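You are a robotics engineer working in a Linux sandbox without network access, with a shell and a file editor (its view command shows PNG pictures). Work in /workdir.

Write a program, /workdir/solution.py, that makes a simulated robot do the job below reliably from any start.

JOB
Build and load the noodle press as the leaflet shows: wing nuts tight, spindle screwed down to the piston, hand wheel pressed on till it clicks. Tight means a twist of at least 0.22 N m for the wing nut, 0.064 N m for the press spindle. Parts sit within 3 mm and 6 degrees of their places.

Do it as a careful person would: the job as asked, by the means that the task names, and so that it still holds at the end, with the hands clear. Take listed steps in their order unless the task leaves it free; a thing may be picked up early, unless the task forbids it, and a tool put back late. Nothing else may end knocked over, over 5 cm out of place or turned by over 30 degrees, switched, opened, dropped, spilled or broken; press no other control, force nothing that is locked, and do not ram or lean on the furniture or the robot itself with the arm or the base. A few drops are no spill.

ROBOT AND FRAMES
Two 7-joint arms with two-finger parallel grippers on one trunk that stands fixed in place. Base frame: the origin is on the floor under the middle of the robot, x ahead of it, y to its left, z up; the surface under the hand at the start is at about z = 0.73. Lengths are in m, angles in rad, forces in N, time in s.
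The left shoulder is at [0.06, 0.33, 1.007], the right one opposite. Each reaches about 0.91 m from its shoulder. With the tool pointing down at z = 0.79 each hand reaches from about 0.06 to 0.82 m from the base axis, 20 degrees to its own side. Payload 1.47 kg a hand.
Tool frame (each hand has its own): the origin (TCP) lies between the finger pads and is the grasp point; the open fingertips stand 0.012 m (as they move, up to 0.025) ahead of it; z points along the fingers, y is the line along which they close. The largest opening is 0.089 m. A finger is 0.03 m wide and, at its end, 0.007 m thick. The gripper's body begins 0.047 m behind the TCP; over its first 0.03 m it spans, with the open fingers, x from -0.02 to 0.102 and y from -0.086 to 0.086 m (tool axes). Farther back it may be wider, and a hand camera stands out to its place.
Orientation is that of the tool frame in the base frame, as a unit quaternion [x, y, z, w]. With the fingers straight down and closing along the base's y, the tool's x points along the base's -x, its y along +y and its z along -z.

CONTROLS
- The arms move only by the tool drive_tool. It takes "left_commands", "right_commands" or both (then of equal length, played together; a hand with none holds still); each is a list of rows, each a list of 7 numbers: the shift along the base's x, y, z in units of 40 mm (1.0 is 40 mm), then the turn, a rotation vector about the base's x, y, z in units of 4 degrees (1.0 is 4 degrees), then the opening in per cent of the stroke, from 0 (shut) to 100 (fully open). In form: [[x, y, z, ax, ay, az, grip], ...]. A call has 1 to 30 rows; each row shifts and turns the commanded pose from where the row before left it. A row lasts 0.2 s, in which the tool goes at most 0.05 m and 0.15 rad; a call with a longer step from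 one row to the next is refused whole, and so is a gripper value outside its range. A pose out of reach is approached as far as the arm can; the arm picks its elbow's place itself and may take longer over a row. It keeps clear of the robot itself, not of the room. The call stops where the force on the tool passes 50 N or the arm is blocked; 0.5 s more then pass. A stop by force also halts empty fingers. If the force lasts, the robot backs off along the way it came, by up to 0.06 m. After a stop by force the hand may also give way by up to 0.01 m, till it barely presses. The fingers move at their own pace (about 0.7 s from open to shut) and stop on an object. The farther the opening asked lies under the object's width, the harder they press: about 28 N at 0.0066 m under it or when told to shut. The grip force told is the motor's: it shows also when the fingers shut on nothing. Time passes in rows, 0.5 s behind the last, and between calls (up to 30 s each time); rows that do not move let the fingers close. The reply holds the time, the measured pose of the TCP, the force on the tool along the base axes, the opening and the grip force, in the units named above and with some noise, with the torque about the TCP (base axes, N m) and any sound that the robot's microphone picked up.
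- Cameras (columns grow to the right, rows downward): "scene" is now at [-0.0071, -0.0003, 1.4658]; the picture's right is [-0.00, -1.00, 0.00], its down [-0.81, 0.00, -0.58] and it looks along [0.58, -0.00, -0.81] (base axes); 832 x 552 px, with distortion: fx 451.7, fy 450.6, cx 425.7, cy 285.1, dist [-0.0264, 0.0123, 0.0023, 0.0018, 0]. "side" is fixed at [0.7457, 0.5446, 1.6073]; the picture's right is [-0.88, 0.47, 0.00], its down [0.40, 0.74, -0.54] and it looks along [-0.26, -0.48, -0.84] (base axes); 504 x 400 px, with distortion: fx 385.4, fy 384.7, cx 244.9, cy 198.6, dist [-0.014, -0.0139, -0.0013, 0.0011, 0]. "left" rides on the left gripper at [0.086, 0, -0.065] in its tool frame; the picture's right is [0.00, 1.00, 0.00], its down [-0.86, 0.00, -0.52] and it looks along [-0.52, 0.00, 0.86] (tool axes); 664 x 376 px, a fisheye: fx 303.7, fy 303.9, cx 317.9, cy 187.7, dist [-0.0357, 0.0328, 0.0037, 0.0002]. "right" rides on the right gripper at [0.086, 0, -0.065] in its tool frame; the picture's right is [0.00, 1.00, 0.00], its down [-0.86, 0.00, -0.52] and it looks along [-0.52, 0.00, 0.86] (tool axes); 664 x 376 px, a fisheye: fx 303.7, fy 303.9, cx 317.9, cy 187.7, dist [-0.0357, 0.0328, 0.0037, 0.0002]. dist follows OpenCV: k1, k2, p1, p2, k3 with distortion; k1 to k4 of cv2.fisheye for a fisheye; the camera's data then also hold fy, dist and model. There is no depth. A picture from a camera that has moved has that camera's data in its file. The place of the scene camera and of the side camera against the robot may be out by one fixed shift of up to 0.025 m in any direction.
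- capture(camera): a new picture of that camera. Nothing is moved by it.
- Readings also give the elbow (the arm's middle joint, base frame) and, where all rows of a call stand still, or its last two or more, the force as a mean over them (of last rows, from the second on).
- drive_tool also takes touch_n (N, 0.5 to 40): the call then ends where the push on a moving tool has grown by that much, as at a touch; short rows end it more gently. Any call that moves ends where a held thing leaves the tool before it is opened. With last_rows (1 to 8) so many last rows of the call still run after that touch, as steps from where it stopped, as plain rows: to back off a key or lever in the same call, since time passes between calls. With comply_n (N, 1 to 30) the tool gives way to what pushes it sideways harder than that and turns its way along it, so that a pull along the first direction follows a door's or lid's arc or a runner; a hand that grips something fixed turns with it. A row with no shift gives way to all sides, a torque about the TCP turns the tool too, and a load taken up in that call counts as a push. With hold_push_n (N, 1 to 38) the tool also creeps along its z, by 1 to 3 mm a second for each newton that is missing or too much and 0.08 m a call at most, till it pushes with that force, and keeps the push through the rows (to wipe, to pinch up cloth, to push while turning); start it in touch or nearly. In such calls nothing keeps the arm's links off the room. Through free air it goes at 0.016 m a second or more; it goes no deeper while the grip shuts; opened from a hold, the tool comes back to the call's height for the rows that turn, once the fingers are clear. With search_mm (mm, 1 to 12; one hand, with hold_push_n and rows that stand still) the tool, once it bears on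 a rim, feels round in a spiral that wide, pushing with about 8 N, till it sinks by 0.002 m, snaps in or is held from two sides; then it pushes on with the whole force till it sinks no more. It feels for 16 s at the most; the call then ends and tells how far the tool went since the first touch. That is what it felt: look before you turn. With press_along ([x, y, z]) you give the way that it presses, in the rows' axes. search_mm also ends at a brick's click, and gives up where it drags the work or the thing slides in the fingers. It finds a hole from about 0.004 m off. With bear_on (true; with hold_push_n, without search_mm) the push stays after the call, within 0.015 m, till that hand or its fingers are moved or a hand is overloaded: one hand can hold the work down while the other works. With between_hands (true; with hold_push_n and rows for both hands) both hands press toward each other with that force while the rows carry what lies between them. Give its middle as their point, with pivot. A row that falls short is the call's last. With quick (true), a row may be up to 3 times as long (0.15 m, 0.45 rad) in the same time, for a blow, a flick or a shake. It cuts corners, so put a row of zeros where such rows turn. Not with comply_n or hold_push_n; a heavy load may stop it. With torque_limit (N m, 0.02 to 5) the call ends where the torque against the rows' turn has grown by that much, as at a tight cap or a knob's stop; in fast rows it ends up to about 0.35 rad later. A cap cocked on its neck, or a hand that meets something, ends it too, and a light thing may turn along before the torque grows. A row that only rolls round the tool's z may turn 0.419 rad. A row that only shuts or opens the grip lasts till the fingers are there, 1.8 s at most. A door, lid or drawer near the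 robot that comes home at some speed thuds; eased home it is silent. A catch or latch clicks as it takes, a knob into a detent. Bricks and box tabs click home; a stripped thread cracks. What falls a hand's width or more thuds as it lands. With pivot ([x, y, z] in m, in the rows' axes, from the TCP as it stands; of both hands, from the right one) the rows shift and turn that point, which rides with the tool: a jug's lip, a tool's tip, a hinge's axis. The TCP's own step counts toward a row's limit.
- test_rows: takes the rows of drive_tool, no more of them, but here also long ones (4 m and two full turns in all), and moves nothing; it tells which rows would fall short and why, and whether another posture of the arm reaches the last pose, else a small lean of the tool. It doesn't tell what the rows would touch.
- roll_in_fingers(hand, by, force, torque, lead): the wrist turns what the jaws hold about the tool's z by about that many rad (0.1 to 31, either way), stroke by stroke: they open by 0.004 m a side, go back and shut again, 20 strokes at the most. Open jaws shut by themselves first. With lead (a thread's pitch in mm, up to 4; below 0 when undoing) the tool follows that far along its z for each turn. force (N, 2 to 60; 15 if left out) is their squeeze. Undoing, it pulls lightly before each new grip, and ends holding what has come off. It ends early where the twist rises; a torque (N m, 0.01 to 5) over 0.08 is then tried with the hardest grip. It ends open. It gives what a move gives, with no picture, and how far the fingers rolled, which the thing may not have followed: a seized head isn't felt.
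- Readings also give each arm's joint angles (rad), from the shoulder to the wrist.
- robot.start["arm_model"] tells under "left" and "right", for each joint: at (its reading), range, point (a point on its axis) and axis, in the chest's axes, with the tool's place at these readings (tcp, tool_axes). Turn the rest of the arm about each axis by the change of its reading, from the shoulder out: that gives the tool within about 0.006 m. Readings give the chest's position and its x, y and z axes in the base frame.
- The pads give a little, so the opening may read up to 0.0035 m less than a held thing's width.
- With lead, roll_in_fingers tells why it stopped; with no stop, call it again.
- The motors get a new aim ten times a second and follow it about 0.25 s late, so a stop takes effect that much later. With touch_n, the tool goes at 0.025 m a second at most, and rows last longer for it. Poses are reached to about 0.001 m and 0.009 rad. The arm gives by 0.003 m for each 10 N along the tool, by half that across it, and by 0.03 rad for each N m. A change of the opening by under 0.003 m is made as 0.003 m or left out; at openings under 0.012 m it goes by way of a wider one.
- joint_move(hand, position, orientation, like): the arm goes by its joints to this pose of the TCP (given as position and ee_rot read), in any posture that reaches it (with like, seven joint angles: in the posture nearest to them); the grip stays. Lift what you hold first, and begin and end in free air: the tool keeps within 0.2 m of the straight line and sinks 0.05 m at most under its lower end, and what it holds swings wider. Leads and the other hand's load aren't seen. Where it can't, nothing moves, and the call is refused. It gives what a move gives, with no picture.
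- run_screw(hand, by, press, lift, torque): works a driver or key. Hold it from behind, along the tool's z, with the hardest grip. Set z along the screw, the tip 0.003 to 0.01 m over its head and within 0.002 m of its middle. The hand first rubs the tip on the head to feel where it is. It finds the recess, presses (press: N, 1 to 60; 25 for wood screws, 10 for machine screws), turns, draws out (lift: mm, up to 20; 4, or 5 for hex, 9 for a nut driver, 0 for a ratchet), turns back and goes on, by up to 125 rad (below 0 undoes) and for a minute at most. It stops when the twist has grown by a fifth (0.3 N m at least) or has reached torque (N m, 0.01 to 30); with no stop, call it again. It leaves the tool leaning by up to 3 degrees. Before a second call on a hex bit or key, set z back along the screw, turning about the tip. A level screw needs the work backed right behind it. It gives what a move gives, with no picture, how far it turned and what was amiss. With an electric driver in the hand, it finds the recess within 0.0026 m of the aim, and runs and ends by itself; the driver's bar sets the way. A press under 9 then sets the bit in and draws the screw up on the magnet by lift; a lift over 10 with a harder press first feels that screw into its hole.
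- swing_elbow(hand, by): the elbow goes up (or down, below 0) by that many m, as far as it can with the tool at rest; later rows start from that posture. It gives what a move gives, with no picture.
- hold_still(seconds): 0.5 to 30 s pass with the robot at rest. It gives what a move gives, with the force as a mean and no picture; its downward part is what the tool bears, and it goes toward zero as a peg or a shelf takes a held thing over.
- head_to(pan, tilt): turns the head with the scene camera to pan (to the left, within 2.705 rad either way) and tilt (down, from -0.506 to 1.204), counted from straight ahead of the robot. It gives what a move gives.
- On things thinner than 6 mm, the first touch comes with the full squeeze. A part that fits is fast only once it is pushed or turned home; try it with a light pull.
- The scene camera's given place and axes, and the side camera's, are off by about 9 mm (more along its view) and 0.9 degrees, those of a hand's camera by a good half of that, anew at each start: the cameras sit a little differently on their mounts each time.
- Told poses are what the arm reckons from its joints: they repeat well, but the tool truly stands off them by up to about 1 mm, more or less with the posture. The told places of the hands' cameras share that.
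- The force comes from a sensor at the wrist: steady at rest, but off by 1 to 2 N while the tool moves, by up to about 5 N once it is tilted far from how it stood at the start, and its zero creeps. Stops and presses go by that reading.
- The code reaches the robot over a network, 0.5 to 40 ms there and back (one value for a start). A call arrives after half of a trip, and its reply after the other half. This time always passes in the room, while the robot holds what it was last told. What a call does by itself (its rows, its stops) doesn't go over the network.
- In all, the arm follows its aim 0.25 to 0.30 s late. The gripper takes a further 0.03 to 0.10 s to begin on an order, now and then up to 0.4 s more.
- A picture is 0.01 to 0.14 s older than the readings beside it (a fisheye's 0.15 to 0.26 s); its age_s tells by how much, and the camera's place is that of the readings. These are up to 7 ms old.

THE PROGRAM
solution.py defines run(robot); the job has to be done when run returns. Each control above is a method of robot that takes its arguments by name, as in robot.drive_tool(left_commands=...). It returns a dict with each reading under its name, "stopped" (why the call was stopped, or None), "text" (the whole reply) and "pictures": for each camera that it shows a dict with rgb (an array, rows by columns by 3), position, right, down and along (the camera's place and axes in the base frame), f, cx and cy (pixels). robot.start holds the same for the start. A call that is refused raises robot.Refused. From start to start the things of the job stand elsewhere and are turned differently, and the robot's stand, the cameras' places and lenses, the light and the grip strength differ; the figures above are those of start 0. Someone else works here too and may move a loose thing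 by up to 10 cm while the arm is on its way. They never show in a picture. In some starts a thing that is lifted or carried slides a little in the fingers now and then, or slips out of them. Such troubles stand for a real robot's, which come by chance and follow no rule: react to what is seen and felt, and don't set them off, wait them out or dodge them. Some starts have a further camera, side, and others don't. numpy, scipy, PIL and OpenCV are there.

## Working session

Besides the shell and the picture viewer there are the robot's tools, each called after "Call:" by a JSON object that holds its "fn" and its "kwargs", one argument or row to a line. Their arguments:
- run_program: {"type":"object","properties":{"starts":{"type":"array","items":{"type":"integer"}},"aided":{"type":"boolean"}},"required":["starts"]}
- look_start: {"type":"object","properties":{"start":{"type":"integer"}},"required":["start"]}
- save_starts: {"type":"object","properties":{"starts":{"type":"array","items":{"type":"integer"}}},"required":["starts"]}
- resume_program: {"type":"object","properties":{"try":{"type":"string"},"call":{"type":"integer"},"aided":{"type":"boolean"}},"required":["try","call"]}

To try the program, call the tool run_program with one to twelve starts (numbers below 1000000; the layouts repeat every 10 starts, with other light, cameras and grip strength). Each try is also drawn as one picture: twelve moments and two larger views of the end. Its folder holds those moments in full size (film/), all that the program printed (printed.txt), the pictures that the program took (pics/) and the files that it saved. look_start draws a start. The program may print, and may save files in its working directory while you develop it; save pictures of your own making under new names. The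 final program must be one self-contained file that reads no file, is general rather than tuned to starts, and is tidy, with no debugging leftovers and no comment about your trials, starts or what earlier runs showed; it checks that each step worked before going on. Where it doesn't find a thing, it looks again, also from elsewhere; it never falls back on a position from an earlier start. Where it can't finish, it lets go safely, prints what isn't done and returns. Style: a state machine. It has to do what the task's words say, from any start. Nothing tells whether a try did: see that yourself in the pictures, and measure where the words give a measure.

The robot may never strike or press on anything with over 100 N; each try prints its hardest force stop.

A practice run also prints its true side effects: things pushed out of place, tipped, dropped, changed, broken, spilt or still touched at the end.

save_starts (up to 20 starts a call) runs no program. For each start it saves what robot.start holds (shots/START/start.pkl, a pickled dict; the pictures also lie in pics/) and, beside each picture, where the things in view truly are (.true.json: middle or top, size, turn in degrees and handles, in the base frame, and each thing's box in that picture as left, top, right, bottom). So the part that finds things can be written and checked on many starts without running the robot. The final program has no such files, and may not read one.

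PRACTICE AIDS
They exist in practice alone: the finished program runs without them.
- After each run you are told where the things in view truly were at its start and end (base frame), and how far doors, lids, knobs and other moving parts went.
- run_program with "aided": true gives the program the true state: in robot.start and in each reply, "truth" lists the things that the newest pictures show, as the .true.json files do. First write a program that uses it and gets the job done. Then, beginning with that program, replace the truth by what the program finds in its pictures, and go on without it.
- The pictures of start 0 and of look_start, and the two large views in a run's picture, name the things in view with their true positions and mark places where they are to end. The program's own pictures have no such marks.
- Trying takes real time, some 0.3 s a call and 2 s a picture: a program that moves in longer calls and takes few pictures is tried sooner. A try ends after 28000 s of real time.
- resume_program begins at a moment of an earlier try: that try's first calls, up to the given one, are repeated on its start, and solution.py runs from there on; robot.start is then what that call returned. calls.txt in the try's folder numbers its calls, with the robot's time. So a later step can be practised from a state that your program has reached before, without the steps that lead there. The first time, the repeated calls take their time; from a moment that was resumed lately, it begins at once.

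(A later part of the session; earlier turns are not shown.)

```bash
cd /workdir; cat src/60_* src/80_* src/85_*
```

```text
# ---------------------------------------------------------------- the arms

SHOULDER = np.array([0.06, 0.33, 1.007])
UPPER_ARM, FOREARM = 0.298, 0.351
ARM_SPAN, FULL_SPAN = 0.640, 0.645
WRIST_RANGE = np.radians(155)


class Trouble(Exception):
    """Something did not go as planned; the job takes stock and tries again."""


def pointing(position, heading, lean=0.0, roll=0.0):
    """A tool pose: the camera toward the heading, the gripper leaning toward the camera and rolled sideways."""
    return frame(position) @ turn("ZYX", heading, lean, 180 + roll)


def plumb(position, tool):
    """A tool pose that points straight down and closes along the same line as the given one."""
    return standing(*position, yaw_of(tool)) @ turn("y", 180)


def line(start, goal, step, turn_step=0.12):
    """The poses along the shortest way from the start to the goal, the start left out."""
    twist = np.r_[goal[:3, 3] - start[:3, 3], Rotation.from_matrix(goal[:3, :3] @ start[:3, :3].T).as_rotvec()]
    count = int(max(np.linalg.norm(twist[:3]) / step, np.linalg.norm(twist[3:]) / turn_step)) + 1
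    return [twisted(start, twist * (k + 1) / count) for k in range(count)]


class Arm:
    def __init__(self, robot, name, side):
        self.robot, self.name, self.side = robot, name, side
        self.shoulder = SHOULDER * (1, side, 1)
        self.opening, self.sounds = FULL_OPENING, ""
        self.read(robot.start)
        self.aim = self.pose
        picture = robot.start["pictures"][name]
        self.mount = frame((picture["position"] - self.pose[:3, 3]) @ camera_axes(picture))
        self.wood = np.median(View(picture, self.pose, self.width, self.mount).colours_over_table(), 0)

    def read(self, reply):
        self.reply = reply
        self.pose = frame(reply[f"{self.name}_position"], Rotation.from_quat(reply[f"{self.name}_ee_rot"]).as_matrix())
        self.width = reply[f"{self.name}_width"]
        self.squeeze = reply[f"{self.name}_finger_force"]
        self.force = np.array(reply.get(f"{self.name}_mean force", reply[f"{self.name}_contact_force"]))
        self.torque = np.array(reply[f"{self.name}_torque"])
        self.joints, self.elbow = reply[f"{self.name}_joint angles"], reply[f"{self.name}_elbow"]
        self.sounds += "".join(line for line in reply["text"].splitlines() if "heard" in line)

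    @property
    def wrist_roll(self):
        return np.degrees(self.posture(self.aim)[6])

    @property
    def drift(self):
        """How far the arm has left its plain posture as it worked: by an elbow that went sideways or a wrist that flipped."""
        return max(abs(self.joints[2]), abs(self.joints[4]) - 1.2, np.pi * (self.joints[5] < 0))

    def grips(self, grasp):
        return abs(self.width - (grasp.shut or grasp.width)) < 0.004 and self.squeeze > 1.2

    def wrist(self, tools):
        """Where the wrist's middle stands for these tool poses: it sits off the tool's axis, toward the shoulder."""
        along = tools[..., :3, 2]
        flange = tools[..., :3, 3] - 0.247 * along
        inward = self.shoulder - flange
        inward = inward - (inward * along).sum(-1, keepdims=True) * along
        return flange + 0.076 * inward / np.linalg.norm(inward, axis=-1, keepdims=True)

    def stretch(self, tools):
        return np.linalg.norm(self.wrist(tools) - self.shoulder, axis=-1)

    def bend(self, tools):
        """How well the tool, on its swing from straight down, stays out of line with the forearm: there the wrist may flip."""
        away, along = self.wrist(tools) - self.shoulder, tools[..., :3, 2]
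        span, ahead = np.linalg.norm(away, axis=-1), away[..., :2] @ (1, 1j)
        dip = np.arccos(np.clip((span ** 2 + FOREARM ** 2 - UPPER_ARM ** 2) / (2 * span * FOREARM), -1, 1)) - np.arcsin(away[..., 2] / span)
        level = along[..., :2] @ (1, 1j) * np.abs(ahead) / ahead
        return np.hypot(np.maximum(-level.real * np.sin(dip) - along[..., 2] * np.cos(dip), 0), level.imag)

    def bearing(self, tools):
        away = tools[..., :3, 3] - 0.247 * tools[..., :3, 2] - self.shoulder
        return np.arctan2(away[..., 1], away[..., 0])

    def posture(self, tools):
        """Tool poses as position, swing away from straight down and roll of the wrist."""
        along = tools[..., :3, 2]
        axis = np.cross(-UP, along)
        sine = np.linalg.norm(axis, axis=-1, keepdims=True) + 1e-12
        swing = axis / sine * np.arctan2(sine, -along[..., 2:])
        level = Rotation.from_rotvec(-swing).apply(np.array(tools[..., :3, 0]))
        roll = wrapped(np.arctan2(level[..., 1], level[..., 0]) - self.bearing(tools), 2 * np.pi)
        return np.concatenate([tools[..., :3, 3], swing, roll[..., None]], -1)

    def tool_in(self, posture):
        swung = frame(posture[:3], Rotation.from_rotvec(posture[3:6]).as_matrix())
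        return swung @ pointing((0, 0, 0), np.degrees(posture[6] + self.bearing(swung @ turn("x", 180))))

    def drawn_in(self, tool):
        """The pose, brought toward the shoulder as far as it takes to be in reach."""
        away = (self.wrist(tool) - self.shoulder) * (1, 1, 0)
        return shifted(tool, -1.1 * max(self.stretch(tool) - ARM_SPAN, 0) * away / np.linalg.norm(away))

    def climb(self, tool, height):
        """The poses from this one up to the height, as straight as the arm's reach allows."""
        return [tool, *(self.drawn_in(shifted(tool, up * UP)) for up in spaced(0, height - tool[2, 3], 0.03) if up > 0)]

    def sweep(self, start, goal):
        """The poses from the start to the goal on a way that never winds the wrist past its end."""
        first, last = self.posture(start), self.posture(goal)
        if gap(start, self.aim) < 0.3 and np.trace(start[:3, :3].T @ self.aim[:3, :3]) > 2.99:
            first[6] = self.side * self.joints[6] + wrapped(first[6] - self.side * self.joints[6], 2 * np.pi)
        change = last - first
        turning = np.linalg.norm(change[3:6]) + abs(change[6] + self.bearing(goal) - self.bearing(start))
        count = int(max(np.linalg.norm(change[:3]) / 0.035, turning / 0.125)) + 1
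        return [self.drawn_in(self.tool_in(first + change * k / count)) for k in range(1, count)] + [goal]

    def rows(self, poses):
        steps = zip([self.aim, *poses], poses)
        grip = float(np.clip(100 * self.opening / FULL_OPENING, 0, 100))
        return [[*((b[:3, 3] - a[:3, 3]) / 0.04).tolist(),
                 *(Rotation.from_matrix(b[:3, :3] @ a[:3, :3].T).as_rotvec(degrees=True) / 4).tolist(), grip] for a, b in steps]

    def drive(self, poses, **options):
        """Goes through the poses, a row for each; tells why the arm stopped on the way, if it did."""
        for first in range(0, len(poses), 30):
            batch = poses[first:first + 30]
            self.read(self.robot.drive_tool(**{f"{self.name}_commands": self.rows(batch)}, **options))
            self.aim = batch[-1]
            if self.reply["stopped"] or gap(self.aim, self.pose) > 0.012:
                self.aim = self.pose
                return self.reply["stopped"] or "the arm fell short"
        return None

    def follow(self, poses):
        """Goes through the poses in free air and comes to rest."""
        dense = [pose for a, b in zip([self.aim, *poses], poses) for pose in line(a, b, 0.045, 0.14)]
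        stopped = self.drive(dense + poses[-1:] * 3)
        if stopped:
            raise Trouble(stopped)
        self.aim = line(self.aim, self.pose, np.inf, np.inf)[0] if gap(self.aim, self.pose) > 0.003 else self.eased()

    def eased(self):
        """The aim, moved part of the way to the reading: the joints' coarse steps average out, a lasting offset does not."""
        turn_off = Rotation.from_matrix(self.pose[:3, :3] @ self.aim[:3, :3].T).as_rotvec()
        return twisted(self.aim, 0.35 * np.r_[self.pose[:3, 3] - self.aim[:3, 3], turn_off])

    def move(self, goal, step=0.015):
        self.follow(line(self.aim, goal, step, 0.08))

    def feel(self, goal, step, push=3.5):
        """Goes toward the goal until the tool touches something; tells whether it did."""
        stopped = self.drive(line(self.aim, goal, step, 0.03) + [goal], touch_n=push)
        if stopped and "force on the tool" not in stopped:
            raise Trouble(stopped)
        return bool(stopped)

    def with_roll(self, tool, degrees):
        """The pose, turned about the tool's axis till the wrist's roll is that many degrees."""
        return tool @ turn("z", np.degrees(self.posture(tool)[6]) - degrees)

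    def roll(self, degrees, pace, advance=0.0, **options):
        """Turns the tool about its own axis and moves it along it; tells why it stopped early, if it did."""
        shares = (*spaced(0, 1, pace / abs(degrees))[1:], 1, 1)
        return self.drive([self.aim @ frame(share * advance * UP) @ turn("z", share * degrees) for share in shares], **options)

    def lift_elbow(self):
        self.read(self.robot.swing_elbow(hand=self.name, by=0.4))

    def straighten_out(self, goal):
        """Goes by the joints to a pose in free air near the shoulder, and into the plain posture."""
        like = np.array([-self.side * self.bearing(goal), -0.6, 0, 2.2, 0, 1.55, self.side * self.posture(goal)[6]])
        self.read(self.robot.joint_move(hand=self.name, position=goal[:3, 3].tolist(), like=like.tolist(),
                                        orientation=Rotation.from_matrix(goal[:3, :3]).as_quat().tolist()))
        self.aim = self.pose

    def resting_twist(self):
        """The torque about the upright, as the mean of a few readings at rest."""
        twists = [self.torque[2]]
        for _ in range(2):
            self.drive([self.aim])
            twists.append(self.torque[2])
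        return np.mean(twists)

    def set_opening(self, opening):
        self.opening = min(opening, FULL_OPENING)
        self.drive([self.aim] * 3)

    def look(self):
        picture = self.robot.capture(camera=self.name)["pictures"][self.name]
        return View(picture, self.pose, self.width, self.mount, self.wood)


# ---------------------------------------------------------------- the leaflet's steps

@dataclass(frozen=True)
class Step:
    """One part to put in place. In the frame of the part that receives it: its place, and the height of the mouth.
    It may be let slide so far, and be aimed by so much play toward the press's axis.
    A part with a catch stops that high over its place and is screwed or pressed from there.
    The push is that with which it feels for the mouth."""
    kind: str
    receiver: str
    place: tuple
    mouth: float
    slide: float = 0.0
    play: float = 0.0
    catch: float = 0.0
    push: float = 3.5


def leaflet_steps():
    tip, yoke = ROD_TOP + 0.003, PLATE + 0.050
    bridge = yoke + EYE + 0.070

    def on_rods(kind, z, **more):
        return [Step(kind, "base", (side * ROD_X, ROD_Y, z), tip, **more) for side in SIDES]

    return [Step("bowl", "base", (0, ROD_Y, PLATE), RING_TOP),
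            Step("copper die", "base", (-DIE_X, DIE_Y, PLATE), RING_TOP),
            Step("black die", "base", (DIE_X, DIE_Y, PLATE), RING_TOP),
            Step("sieve", "bowl", (0, 0, 0.005), 0.012, play=0.003),
            *on_rods("short pillar", PLATE, slide=0.06),
            Step("yoke", "base", (0, ROD_Y, yoke), tip, slide=0.01),
            Step("brass die", "yoke", (0, 0, 0), EYE, slide=0.003, play=0.0004),
            Step("seal", "brass die", (0, 0, 0.012), 0.024, slide=0.014, play=0.0004),
            Step("barrel", "brass die", (0, 0, 0.016), 0.024, play=0.0004),
            Step("dough", "barrel", (0, 0, -0.012), 0.050, slide=0.04, play=0.0004),
            Step("piston", "barrel", (0, 0, 0.036), 0.050, slide=0.01, play=0.0004),
            *on_rods("long pillar", yoke + EYE, slide=0.02),
            Step("bridge", "base", (0, ROD_Y, bridge), tip),
            *on_rods("wing nut", bridge + EYE, catch=0.008),
            Step("spindle", "bridge", (0, 0, -0.006), 0.020, catch=0.008),
            Step("wheel", "spindle", (0, 0, 0.064), 0.075, catch=0.004, push=8.0)]


@dataclass(frozen=True)
class Thread:
    """How a part is screwed home. In degrees: the whole turn, that of a stroke and that of a row. The height of the
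    fingertips over the part's place, and the opening that clears it. The twists at which it bears and is tight."""
    whole: float
    stroke: float
    pace: float
    tips: float
    clear: float
    bearing: float
    tight: float


THREADS = {"wing nut": Thread(2100, 180, 22, 0.0035, 0.056, 0.15, 0.42),
           "spindle": Thread(1400, 270, 12, 0.0510, 0.044, 0.09, 0.16)}


# ---------------------------------------------------------------- what is known of the table

STOCK = {"base": 1, "stand": 1, "yoke": 1, "bridge": 1, "bowl": 1, "sieve": 1, "brass die": 1, "copper die": 1,
         "black die": 1, "wheel": 1, "seal": 1, "barrel": 1, "long pillar": 2, "short pillar": 2, "piston": 1,
         "dough": 1, "wing nut": 2, "spindle": 1}
SPINDLE_AT_REST = 80
TILTS = np.array([0, 20, 35, 60, 75, 90])


def upright(thing, z):
    return standing(*thing.middle[:2], z, yaw_of(thing.pose))


def resting(shape, tilt, spin):
    """The pose in which the shape, spun about its own axis and tilted, touches a table under the origin."""
    pose = turn("YZ", tilt, spin)
    return shifted(pose, -np.r_[carry(pose, shape.middle)[:2], carry(pose, shape.skin)[:, 2].min()])


class Bench:
    """The things of the job, those of them that are built into the press, and points on all other things."""

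    def __init__(self):
        self.things, self.built, self.clutter = [], [], np.zeros((0, 3))

    def named(self, kind):
        return next((thing for thing in self.built + self.things if thing.kind == kind), None)

    def loose(self, kind):
        return [thing for thing in self.things if thing.kind == kind and thing not in self.built and not thing.missing]

    def besides(self, thing):
        return [other for other in self.things if other is not thing]

    def obstacles(self, without=None):
        return Obstacles(np.vstack([np.zeros((1, 3)), *(other.skin for other in self.besides(without))]))

    def planner(self, thing):
        return Planner(thing, self.besides(thing), self.clutter)

    def burden(self, thing):
        """A loose part that lies on the thing, or else the thing itself."""
        lifted = thing.skin + 0.012 * UP
        return next((other for kind in PATCHES for other in self.loose(kind)
                     if other is not thing and other.holds(lifted, 0.001).any()), thing)

    def place(self, step):
        """Where the step's part is to stand."""
        base = self.named("base").pose
        spot = carry(self.named(step.receiver).pose, step.place)
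        inward = (carry(base, (0, ROD_Y, 0)) - spot) * (0.5, 0.5, 0)
        return standing(*(spot + inward * min(1, step.play / (np.linalg.norm(inward) + 1e-9))), yaw_of(base))

    def seat(self, step):
        place = self.place(step)
        turns = range(0, 360, 180 if step.kind in ("yoke", "bridge") else 15)
        poses = np.array([shifted(place, step.catch * UP) @ turn("z", yaw) for yaw in turns])
        return Seat(poses, place[2, 3] - step.place[2] + step.mouth, step.slide)

    def offset(self, thing, step):
        """How far the thing is from the step's place: to the side, upward, and in tilt."""
        away, tilt = thing.middle - carry(self.place(step), thing.shape.middle), tilt_of(thing.pose)
        return np.linalg.norm(away[:2]), away[2], min(tilt, 180 - tilt) if thing.kind in REVERSIBLE else tilt

    def free_seats(self, thing, most_tilt):
        """Seats on the bare table, well within the reach of both hands; the most upright and the best first.
        In the last of them the thing lies as it does now."""
        others = self.obstacles(thing).sparse
        spots = grid(spaced(0.33, 0.62, 0.02), spaced(-0.34, 0.34, 0.02), [TABLE])
        free = cKDTree(np.vstack([others.points, self.clutter])[:, :2]).query(spots[:, :2])[0]
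        far = np.linalg.norm(np.abs(spots) - SHOULDER * (1, -1, 1), axis=1)
        costs = np.maximum(far - 0.66, 0) + 0.1 * np.linalg.norm(spots - thing.middle, axis=1) - 2 * np.minimum(free, 0.11)
        chosen = []
        for _ in range(6):
            chosen.append(spots[costs.argmin()])
            costs[np.linalg.norm(spots - chosen[-1], axis=1) < 0.07] = np.inf
        tilts = [SPINDLE_AT_REST] if thing.kind == "spindle" else sorted({*TILTS[TILTS <= most_tilt], round(tilt_of(thing.pose))})
        for tilt, spot in itertools.product(tilts, chosen):
            rests = [resting(thing.shape, tilt, spin) for spin in range(0, 360, 90 if tilt else 360)]
            poses = np.array([standing(*spot, yaw) @ rest for yaw in range(0, 360, 15) for rest in rests])
            poses = poses[others.distances(thing.shape, poses).min(1) > 0.02]
            if len(poses):
                yield Seat(poses, poses[0, 2, 3] + 0.002, 0.014, final=False, on_press=False)

    def doubt_press(self):
        """After a knock the press may stand elsewhere, so it has to be found anew."""
        for base in self.loose("base"):
            base.missing = True

    def move_press(self, pose):
        base = self.named("base")
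        change = pose @ np.linalg.inv(base.pose)
        for thing in (base, *self.built):
            thing.pose = change @ thing.pose

    def sight_press(self, views, receiver, known):
        """Measures the base anew, with all that stands on it, and then the part that receives the next one.
        Where the base is not in clear sight, that part alone shows that the press has not moved."""
        base, receiver = self.named("base"), self.named(receiver)
        for reach in (0.002, 0.005):
            seen = tracked(base, views, known, reach)
            base_seen = seen.score > 0.44
            if base_seen:
                self.move_press(seen.pose)
                break
        if receiver is not base:
            seen = tracked(receiver, views, known, 0.002, SLIDING)
            if base_seen and seen.score > 0.6 * sure(receiver.kind):
                receiver.pose = seen.pose
        if not base_seen and seen.score < 0.6 * sure(receiver.kind):
            self.doubt_press()
            raise Trouble("the press is not where it was")

    def take_stock(self, views, area):
        """Checks the loose things in the area against the views, and looks there for those that are missing."""
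        for thing in self.things:
            inside = all(low < at < high for at, (low, high) in zip(thing.middle, area))
            if inside and thing.kind != "leaflet" and thing not in self.built:
                self.check_on(thing, views)
        chart = Chart(views, area)
        for kind, count in STOCK.items():
            known = [thing for thing in self.things if not thing.missing]
            for new in find(kind, count - sum(thing.kind == kind for thing in known), chart, known):
                lost = [thing for thing in self.things if thing.kind == kind and thing.missing]
                if not lost:
                    self.things.append(new)
                self.update(min(lost or [new], key=lambda thing: gap(thing.pose, new.pose)), new)

    def check_on(self, thing, views):
        known = [other for other in self.things if not other.missing]
        seen = fitted(thing, views, known, 0.003)
        if seen.score < 0.5 and thing.kind in PATCHES:
            seen = max(seen, fitted(thing, views, known, 0.008, FREE), key=lambda fit: fit.score + 0.05 * (fit is seen))
        thing.missing = True
        if seen.score > sure(thing.kind):
            self.update(thing, seen)

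    def update(self, thing, seen):
        if thing.kind == "base":
            self.move_press(seen.pose)
        thing.pose, thing.missing = shifted(seen.pose, seen.sunk * UP), False
        for floor in (TABLE, TABLE + PLATE):
            if tilt_of(thing.pose) < 4 and abs(thing.pose[2, 3] - floor) < 0.003:
                thing.pose = upright(thing, floor)
```

```bash
cd /workdir; cat src/70_*
```

```text
# ---------------------------------------------------------------- grasps

@dataclass(frozen=True)
class Patch:
    """Where the pads may press on a part: a rectangle across the closing line, in the part's frame turned by the yaw.
    The pads must cover the least height of it; from the side, the fingertips reach past it by the depth.
    A soft part has an opening of its own to shut to."""
    width: float
    zs: tuple
    xs: tuple = (0.0, 0.0)
    y: float = 0.0
    yaw: float = 0.0
    roll: float = 0.0
    cost: float = 0.0
    least: float = 0.0045
    depth: float = 0.008
    shut: float = 0.0
    rough: bool = False


@dataclass(frozen=True, eq=False)
class Grasp:
    """The tool's pose in the part's frame. A rough grasp will do to move the part, but not to fit it."""
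    pose: np.ndarray
    width: float
    cost: float
    shut: float = 0.0
    rough: bool = False
    by_wall: bool = False


def bar_patches(nearest):
    return [Patch(0.021, (0.001, EYE), (x - 0.014, x + 0.014), roll=roll, cost=5 * abs(x), least=least, rough=bool(roll))
            for middle in (nearest, 0.063) for x in (-middle, middle) for roll, least in ((0, 0.005), (-11, 0.003), (11, 0.003))]


REVERSIBLE = ("short pillar", "long pillar", "barrel", "dough", "piston", "seal", "yoke")
FITTED_FROM_ABOVE = ("wing nut", "spindle", "wheel")
DIE_PATCHES = [Patch(0.052, (0.0135, 0.024)), Patch(0.041, (0.0, 0.011), cost=1.0, rough=True)]
PATCHES = {
    "bowl": [Patch(0.006, (0.014, 0.029), y=side * 0.0405, roll=-side * 12) for side in SIDES] + [Patch(0.079, (0.003, 0.016), cost=1.0, rough=True)],
    "sieve": [Patch(0.059, (0.005, 0.038))],
    "short pillar": [Patch(0.0246, (0.015, 0.050))],
    "long pillar": [Patch(0.0246, (0.030, 0.070))],
    "yoke": bar_patches(0.047),
    "bridge": [*bar_patches(0.034), Patch(0.032, (0.0125, 0.020), yaw=90, least=0.0035, rough=True),
               *[Patch(0.032, (0.002, 0.020), roll=roll, cost=abs(roll) / 25, least=0.008, rough=True) for roll in (-20, 0, 20)]],
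    "brass die": DIE_PATCHES,
    "copper die": DIE_PATCHES,
    "black die": DIE_PATCHES,
    "seal": [Patch(0.040, (-0.006, 0.004), yaw=90, least=0.007, shut=0.017, rough=True)],
    "barrel": [Patch(0.040, (0.015, 0.050))],
    "dough": [Patch(0.032, (0.025, 0.046), shut=0.0272)],
    "piston": [Patch(0.033, (0.004, 0.024))],
    "wing nut": [Patch(0.018, (0.0015, 0.010), least=0.003),
                 *[Patch(0.041, (0.009, 0.021), yaw=yaw, cost=0.5, depth=0.004, rough=True) for yaw in (80, 90, 100)]],
    "spindle": [Patch(0.028, (0.052, 0.064)), Patch(0.012, (0.010, 0.048), cost=1.0, rough=True)],
    "wheel": [Patch(0.058, (0.002, 0.013))],
}

# The seal keeps its shape only when taken by its wall, one finger inside it, whose corners then bear on the ring.
WALL_WIDTH = 0.0112
WALL_GRASP = Grasp(pointing((0, 0.020 - WALL_WIDTH / 2, 0.0015 + fingertip(WALL_WIDTH)), 0), WALL_WIDTH, 1.0, by_wall=True)


def covered_height(patch, tips):
    """How much of the patch the pads cover with the fingertips at this pose: its mean height, on the worse side."""
    xs, zs = spaced(*patch.xs, 0.002), spaced(*patch.zs, 0.0005)
    local = carry(np.linalg.inv(tips), grid(patch.y + patch.width / 2 * np.array(SIDES), xs, zs)[:, [1, 0, 2]])
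    covered = (np.abs(local[:, 0]) < 0.0145) & (local[:, 2] < -PAD_SETBACK) & (local[:, 2] > -0.03)
    return np.ptp(patch.zs) * covered.reshape(2, -1).mean(1).min()


@functools.cache
def grasps(kind, fallen):
    """All the ways to hold a part, the surest first. The more of a patch the pads cover, the surer the hold."""
    found, itself = [WALL_GRASP] * (kind == "seal"), Obstacles(SHAPES[kind].skin)
    widest = 180 if fallen else 112.5 if SHAPES[kind].round else 52.5
    leans = np.arange(-widest, widest + 1, 7.5)
    for patch in PATCHES[kind]:
        tall = np.ptp(patch.zs) > 0.025
        for lean, aside, height in itertools.product(leans, [0] if tall else [0, -0.007, 0.007, -0.011, 0.011],
                                                     np.arange(*patch.zs, 0.006 if tall else 0.002)):
            deeper = min(patch.depth, 0.4 * patch.width) * (55 < abs(lean) < 125)
            tips = pointing((np.mean(patch.xs), patch.y, height), 0, lean, patch.roll) @ frame((aside, 0, deeper))
            pose = turn("z", patch.yaw) @ tips @ frame((0, 0, -fingertip(patch.width)))
            covered = covered_height(patch, tips)
            if covered > patch.least and itself.room(pose[None], patch.width + 0.005).min() > 0.0005:
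                rough = patch.rough or (kind in FITTED_FROM_ABOVE and (lean, aside) != (0, 0))
                found.append(Grasp(pose, patch.width, patch.cost + 3 * np.exp(-covered / 0.007) + 25 * abs(aside), patch.shut, rough))
    return sorted(found, key=lambda grasp: grasp.cost)


def alike_poses(kind, pose):
    """The poses in which the part looks the same as in this one."""
    shape, poses = SHAPES[kind], [pose]
    if kind in REVERSIBLE and tilt_of(pose) > 45:
        poses.append(pose @ frame(shape.high[2] * UP) @ turn("x", 180))
    if shape.round and tilt_of(pose) > 5:
        poses = [pose @ turn("z", np.degrees(np.arctan2(pose[2, 1], pose[2, 0]))) for pose in poses]
    return np.array([pose @ turn("z", yaw) for pose in poses for yaw in range(0, 360, 15 if shape.round else 180)])


# ---------------------------------------------------------------- room to move

ROOMY, SAFE = 0.025, 0.012
HOVER = 0.07
GROUND = 0.0012
CRUISING_HEIGHT = TABLE + 0.125


class Obstacles:
    """Points on everything that the hand must keep clear of."""

    def __init__(self, points):
        self.points = points

    def around(self, place, radius=0.25):
        return Obstacles(self.points[(np.abs(self.points - place).max(1) < radius) | (self.points[:, 2] > TABLE + 0.15)])

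    def sparse(self):
        cells = np.floor(self.points / 0.012).astype(int) @ (1, 1000, 1000000)
        return Obstacles(self.points[np.unique(cells, return_index=True)[1]])

    def distances(self, shape, poses, most=ROOMY):
        """For each pose of the shape and each of its solids: how far it is at least from the nearest point."""
        local = (self.points - poses[:, None, :3, 3]) @ poses[:, :3, :3]
        close = np.ones(local.shape[:2], bool)
        for axis in range(3):
            close &= (local[..., axis] > shape.low[axis] - most) & (local[..., axis] < shape.high[axis] + most)
        least, local, counts = np.full((len(poses), len(shape.solids)), most), local[close], close.sum(1)
        if len(local):
            distances = np.column_stack([solid.distance(local) for solid in shape.solids])
            least[counts > 0] = np.minimum.reduceat(distances, (np.cumsum(counts) - counts)[counts > 0]).clip(max=most)
        return least

    def room(self, tools, opening, most=ROOMY):
        """For each tool pose: the room around the fingers, and that around the rest of the hand."""
        distances = self.distances(hand_shape(round(1000 * opening)), tools, most)
        return np.column_stack([distances[:, FINGERS].min(1), np.delete(distances, FINGERS, 1).min(1)])

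    def passable(self, tools, opening):
        """A quick test that rules out the tool poses in which the hand is plainly in the way."""
        rooms = np.minimum(self.sparse.room(tools, opening, 0.005), ground_room(tools, opening) - (GROUND, 0.004))
        return (rooms > (0, 0.004)).all(1)

    def forearm_room(self, arm, tool):
        wrist, tall = arm.wrist(tool), self.sparse.points[self.sparse.points[:, 2] > TABLE + 0.06]
        joints = np.array([carry(tool, (0, 0, -0.2)), carry(tool, (0, 0, -0.26)),
                           *(wrist + share * (arm.shoulder - wrist) for share in (0, 0.1, 0.2, 0.3, 0.4))])
        return min(np.sqrt(((tall[:, None] - joints) ** 2).sum(2).min(initial=1)), joints[:, 2].min() - TABLE) - 0.06


def ground_room(tools, opening):
    """For each tool pose: how high the fingers and the rest of the hand stand over the table."""
    vertices = [solid.vertices for solid in hand_shape(round(1000 * opening)).solids]
    lowest = np.column_stack([(tools[:, 2, :3] @ corners.T).min(1) for corners in vertices]) + tools[:, 2, 3:] - TABLE
    return np.column_stack([lowest[:, FINGERS].min(1), np.delete(lowest, FINGERS, 1).min(1)])


def tightness(fingers, body):
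    """The cost of so little room around the hand."""
    if fingers < 0.001 or body < 0.004:
        return np.inf
    return 0.6 * max(1 - fingers / 0.005, 0) ** 2 + 2.5 * max(1 - body / 0.02, 0) ** 2


def strain(arm, tools):
    """The cost of these tool poses for the arm."""
    postures, stretch = arm.posture(tools), arm.stretch(tools)
    swing, roll = np.degrees(np.linalg.norm(postures[:, 3:6], axis=1)), np.abs(postures[:, 6])
    outward = ((tools[:, :3, 3] - arm.shoulder) * tools[:, :3, 2])[:, :2].sum(1)
    across = np.maximum(-arm.side * tools[:, 1, 3], 0)
    cost = (across + 0.4 * (swing / 45) ** 2 + 1.5 * np.maximum(1 - (ARM_SPAN - stretch) / 0.03, 0) ** 2
            + 0.2 * (roll / WRIST_RANGE) ** 4 + 2 * np.maximum(-outward, 0) + 2 * np.maximum(0.35 - stretch, 0)
            + 2.5 * np.maximum(1 - arm.bend(tools) / 0.5, 0))
    return np.where((stretch < ARM_SPAN) & (stretch > 0.22) & (roll < WRIST_RANGE) & (swing < 80), cost, np.inf)


@dataclass
class Stance:
    """How the hand takes or leaves a part: the part's pose, how wide the fingers stand and how far the part is let fall."""
    cost: float
    part: np.ndarray = None
    opening: float = 0.0
    drop: float = 0.0


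@dataclass
class Plan:
    arm: Arm
    thing: Thing
    grasp: Grasp
    take: Stance
    leave: Stance
    seat: "Seat"


@dataclass
class Seat:
    """Where a part is to go: the poses it may have there, the height at which it first meets what receives it,
    and how far it may be let slide down the rest of the way. From a seat that is not final it is taken again."""
    poses: np.ndarray
    mouth: float
    slide: float = 0.0
    final: bool = True
    on_press: bool = True


def backed_off(tool, distance):
    return tool @ frame((0, 0, -distance))


class Planner:
    """Chooses the arm and the grasp with which one thing is taken from where it is and left at a seat."""

    def __init__(self, thing, others, clutter):
        self.thing = thing
        self.others = Obstacles(np.vstack([other.skin for other in others]))
        self.near = self.others.around(thing.middle)
        self.itself = Obstacles(thing.skin)
        self.clutter = Obstacles(clutter).around(thing.middle)
        self.poses = alike_poses(thing.kind, thing.pose)
        self.fallen = thing.kind not in REVERSIBLE and tilt_of(thing.pose) > (100 if thing.shape.round else 45)
        for stand in others:
            if (thing.kind, stand.kind) == ("seal", "stand") and tilt_of(thing.pose) < 5 and thing.middle[2] > TABLE + RIB:
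                # Shut across its rib, the fingers would pull the seal off balance.
                self.poses = np.array([standing(*thing.pose[:3, 3], yaw_of(stand.pose) + yaw) for yaw in (0, 180)])
        self.taking = functools.cache(self.taking)

    def cost_to_take(self, arm, tool, width, opening):
        way = np.array([backed_off(tool, distance) for distance in (0, 0.02, 0.045, HOVER)])
        if arm.stretch(way).max() > FULL_SPAN:
            return np.inf
        overhead = np.array([shifted(end, height * UP) for end in way[[0, -1]] for height in (0.035, 0.07, 0.11)])
        fingers, body = np.vstack([self.near.room(way, opening), self.near.room(way[:1], width),
                                   self.near.sparse.room(overhead, opening), self.itself.room(way, opening) + (0.001, 0.008)]).min(0)
        body = min(body, *(self.near.forearm_room(arm, end) for end in way[[0, -1]]))
        return tightness(fingers, body) + 2 * np.clip(1 - self.clutter.room(way[:1], opening).min() / 0.008, 0, 1)

    def taking(self, arm, grasp):
        tools = self.poses @ grasp.pose
        costs, best = strain(arm, tools), Stance(np.inf)
        order = np.argsort(costs)[:np.isfinite(costs).sum()]
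        for k in order[self.near.passable(tools[order], grasp.width)]:
            for spare in (0.011,) if grasp.by_wall else (0.022, 0.012):
                cost, opening = costs[k] + 30 * (0.022 - spare), min(grasp.width + spare, FULL_OPENING)
                if cost < best.cost - 0.05:
                    cost += self.cost_to_take(arm, tools[k], grasp.width, opening)
                    best = min(best, Stance(cost, self.poses[k], opening), key=lambda stance: stance.cost)
        return best

    @staticmethod
    def cost_to_leave(near, arm, tool, width, opening, rise):
        down = np.array([shifted(tool, height * UP) for height in spaced(0, rise, 0.025)])
        away = np.array([backed_off(tool, distance) for distance in (0, 0.02, 0.05)])
        if arm.stretch(away).max() > FULL_SPAN:
            return np.inf
        fingers, body = np.vstack([near.room(down, width), near.room(away, opening)]).min(0)
        return tightness(fingers, min(body, near.forearm_room(arm, tool)))

    def leaving(self, arm, grasp, seat, near, budget):
        tools, best = seat.poses @ grasp.pose, Stance(budget)
        rise = seat.mouth - seat.poses[0, 2, 3] + 0.03
        costs = np.maximum(strain(arm, tools), strain(arm, frame(rise * UP) @ tools))
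        opening = min(grasp.width + 0.009, FULL_OPENING)
        drops = np.array([drop for drop in DROPS if drop <= seat.slide])
        order = np.argsort(costs)[:(costs < budget).sum()]
        for k in order[near.passable(frame(drops[-1] * UP) @ tools[order], grasp.width)][:8]:
            raised = np.array([shifted(tools[k], drop * UP) for drop in drops])
            clear = near.passable(raised, grasp.width) if costs[k] < best.cost - 0.05 else []
            for drop, tool in list(zip(drops[clear], raised[clear]))[:3]:
                cost = costs[k] + 30 * drop
                if cost < best.cost - 0.05:
                    cost += self.cost_to_leave(near, arm, tool, grasp.width, opening, rise - drop)
                    best = min(best, Stance(cost, seat.poses[k], opening, drop), key=lambda stance: stance.cost)
        return best

    def plan(self, arms, seat, failed=(), limit=7.0):
        """The cheapest plan under the limit, or None. The pairs of an arm and a grasp that have failed cost more."""
        near, best = self.others.around(seat.poses[0, :3, 3] + 0.05 * UP), None
        usable = [grasp for grasp in grasps(self.thing.kind, self.fallen) if not (grasp.rough and seat.final)]
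        if not usable:
            return None
        held = np.array([grasp.pose for grasp in usable])
        options = []
        for arm in arms:
            taking, leaving = (strain(arm, (poses @ held[:, None]).reshape(-1, 4, 4)).reshape(len(held), -1).min(1)
                               for poses in (self.poses, seat.poses))
            holding = [grasp.cost + min(failed.count((arm, grasp)), 2) for grasp in usable]
            options += zip(holding + taking + leaving, holding, leaving, itertools.repeat(arm), usable)
        for least, holding, leaving, arm, grasp in sorted(options, key=lambda option: option[0]):
            if least >= limit:
                break
            take = self.taking(arm, grasp)
            if holding + take.cost + leaving >= limit:
                continue
            leave = self.leaving(arm, grasp, seat, near, limit - holding - take.cost)
            if leave.part is not None:
                best = Plan(arm, self.thing, grasp, take, leave, seat)
                limit = 0.9 * (holding + take.cost + leave.cost) - 0.1
        return best

    def promise(self, arms, shift):
        """How much room the thing has after this shift, less how far it is out of easy reach."""
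        way = np.array([shifted(self.thing.pose, share * shift) for share in spaced(0, 1, 0.2)])
        free, tidy = (things.distances(self.thing.shape, way, 0.05).min(1) for things in (self.near, self.clutter))
        if free.min() < min(free[0] - 0.0015, 0.002) or tidy.min() < min(tidy[0], 0):
            return -np.inf
        end = self.thing.middle + shift
        far = min(np.linalg.norm(end - arm.shoulder) for arm in arms)
        return min(free[-1], tidy[-1] + 0.02) - 1.5 * np.maximum((far - 0.72, abs(end[1]) - 0.3, 0.36 - end[0]), 0).sum()

    def pushers(self, heading):
        """Tool poses with the shut fingers behind the thing, as it is to go toward the heading, and how far behind."""
        skin, ahead = self.thing.skin, carry(turn("z", heading), (1, 0, 0))
        swings = [np.eye(4)] + [turn("ZYZ", yaw, swing, -yaw) for swing in (20, 40, 60) for yaw in range(0, 360, 45)]
        tools = np.array([swing @ pointing((0, 0, 0), heading + yaw) @ frame(-fingertip(0) * UP)
                          for swing in swings for yaw in range(0, 360, 90)])
        tools[:, 2, 3] += skin[:, 2].min() - TABLE - ground_room(tools, 0)[:, 0]
        rear = self.thing.middle * (1, 1, 0) + ahead * ((skin - self.thing.middle) @ ahead).min()
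        for behind, height in itertools.product((0.012, 0.021, 0.033), (0.0018, 0.009, 0.017)):
            if height < 0.7 * np.ptp(skin[:, 2]):
                yield frame(rear - behind * ahead + height * UP) @ tools, behind

    def pushing(self, arms):
        """A plan, with no seat, to push the thing toward the open; or None. Chance varies it from try to try."""
        shifts = [(heading, length, carry(turn("z", heading), (1, 0, 0))) for heading in range(0, 360, 20) for length in (0.03, 0.06)]
        promises = np.array([self.promise(arms, length * ahead) for _, length, ahead in shifts]) + 0.004 * noise(len(shifts))
        for k in np.argsort(-promises)[:np.isfinite(promises).sum()]:
            (heading, length, ahead), options = shifts[k], []
            for (starts, behind), arm in itertools.product(self.pushers(heading), arms):
                stroke = (length + behind - 0.01) * ahead
                costs = np.maximum(strain(arm, starts), strain(arm, frame(stroke) @ starts)) + 30 * behind + 60 * starts[:, 2, 3]
                options += [(cost, arm, start, stroke) for cost, start in zip(costs, starts) if np.isfinite(cost)]
            for _, arm, start, stroke in sorted(options, key=lambda option: option[0]):
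                way = np.array([shifted(start, share * stroke) for share in (0, 0.5, 1)])
                if not (self.near.passable(way, 0).all() and self.itself.passable(way[:1], 0).all()):
                    continue
                if self.cost_to_take(arm, start, 0, 0) + sum(self.cost_to_leave(self.near, arm, tool, 0, 0, 0.05) for tool in way) < 4:
                    pose = self.thing.pose
                    return Plan(arm, self.thing, Grasp(np.linalg.inv(pose) @ start, 0, 0), Stance(0, pose), Stance(0, shifted(pose, stroke)), None)
        return None


DROPS = (0.0, 0.003, 0.006, 0.010, 0.014, 0.018, 0.022, 0.026, 0.030, 0.035, 0.040, 0.050, 0.060)


def clearance(arm, obstacles, opening, load=None):
    """A function that gives the least room around the forearm, the hand and its load (shape, pose in hand) along tool poses."""
    def room(*way):
        tools = np.array([way[0], *(pose for a, b in zip(way, way[1:]) for pose in line(a, b, 0.02, 0.1))])
        carried = obstacles.sparse.distances(load[0], tools @ load[1]).min() if load else ROOMY
        return min(obstacles.sparse.room(tools, opening).min(), ground_room(tools, opening).min(), carried,
                   *(obstacles.forearm_room(arm, tool) for tool in tools))

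    return room


def route(arm, goal, room, lowest):
    """The lowest way to the goal that leaves room. Only its rise and its descent may be as tight as its ends are."""
    start, ways = arm.aim, []
    first, last = (min(0.022, room(end) - 0.002) for end in (start, goal))
    direct = max(min(first, last), 0.002)
    for height in [0.0] * (gap(start, goal) < 0.05) + list(np.arange(lowest, 1.1, 0.035)):
        rise, descent = arm.climb(start, height), arm.climb(goal, height)[::-1]
        across = arm.sweep(rise[-1], descent[0])
        rooms = np.array([room(*rise), room(rise[-1], *across), room(*descent)])
        lack = ((first, 0.022 if height else direct, last) - rooms).max()
        if (rooms >= np.minimum((first, direct, max(last, 0)), (0.004, 0.006, 0.004))).all():
            ways.append((lack, rise[1:] + across + descent[1:]))
            if lack <= 0:
                break
    if not ways:
        raise Trouble("there is no free way for the hand")
    return min(ways, key=lambda way: way[0])[1]
```

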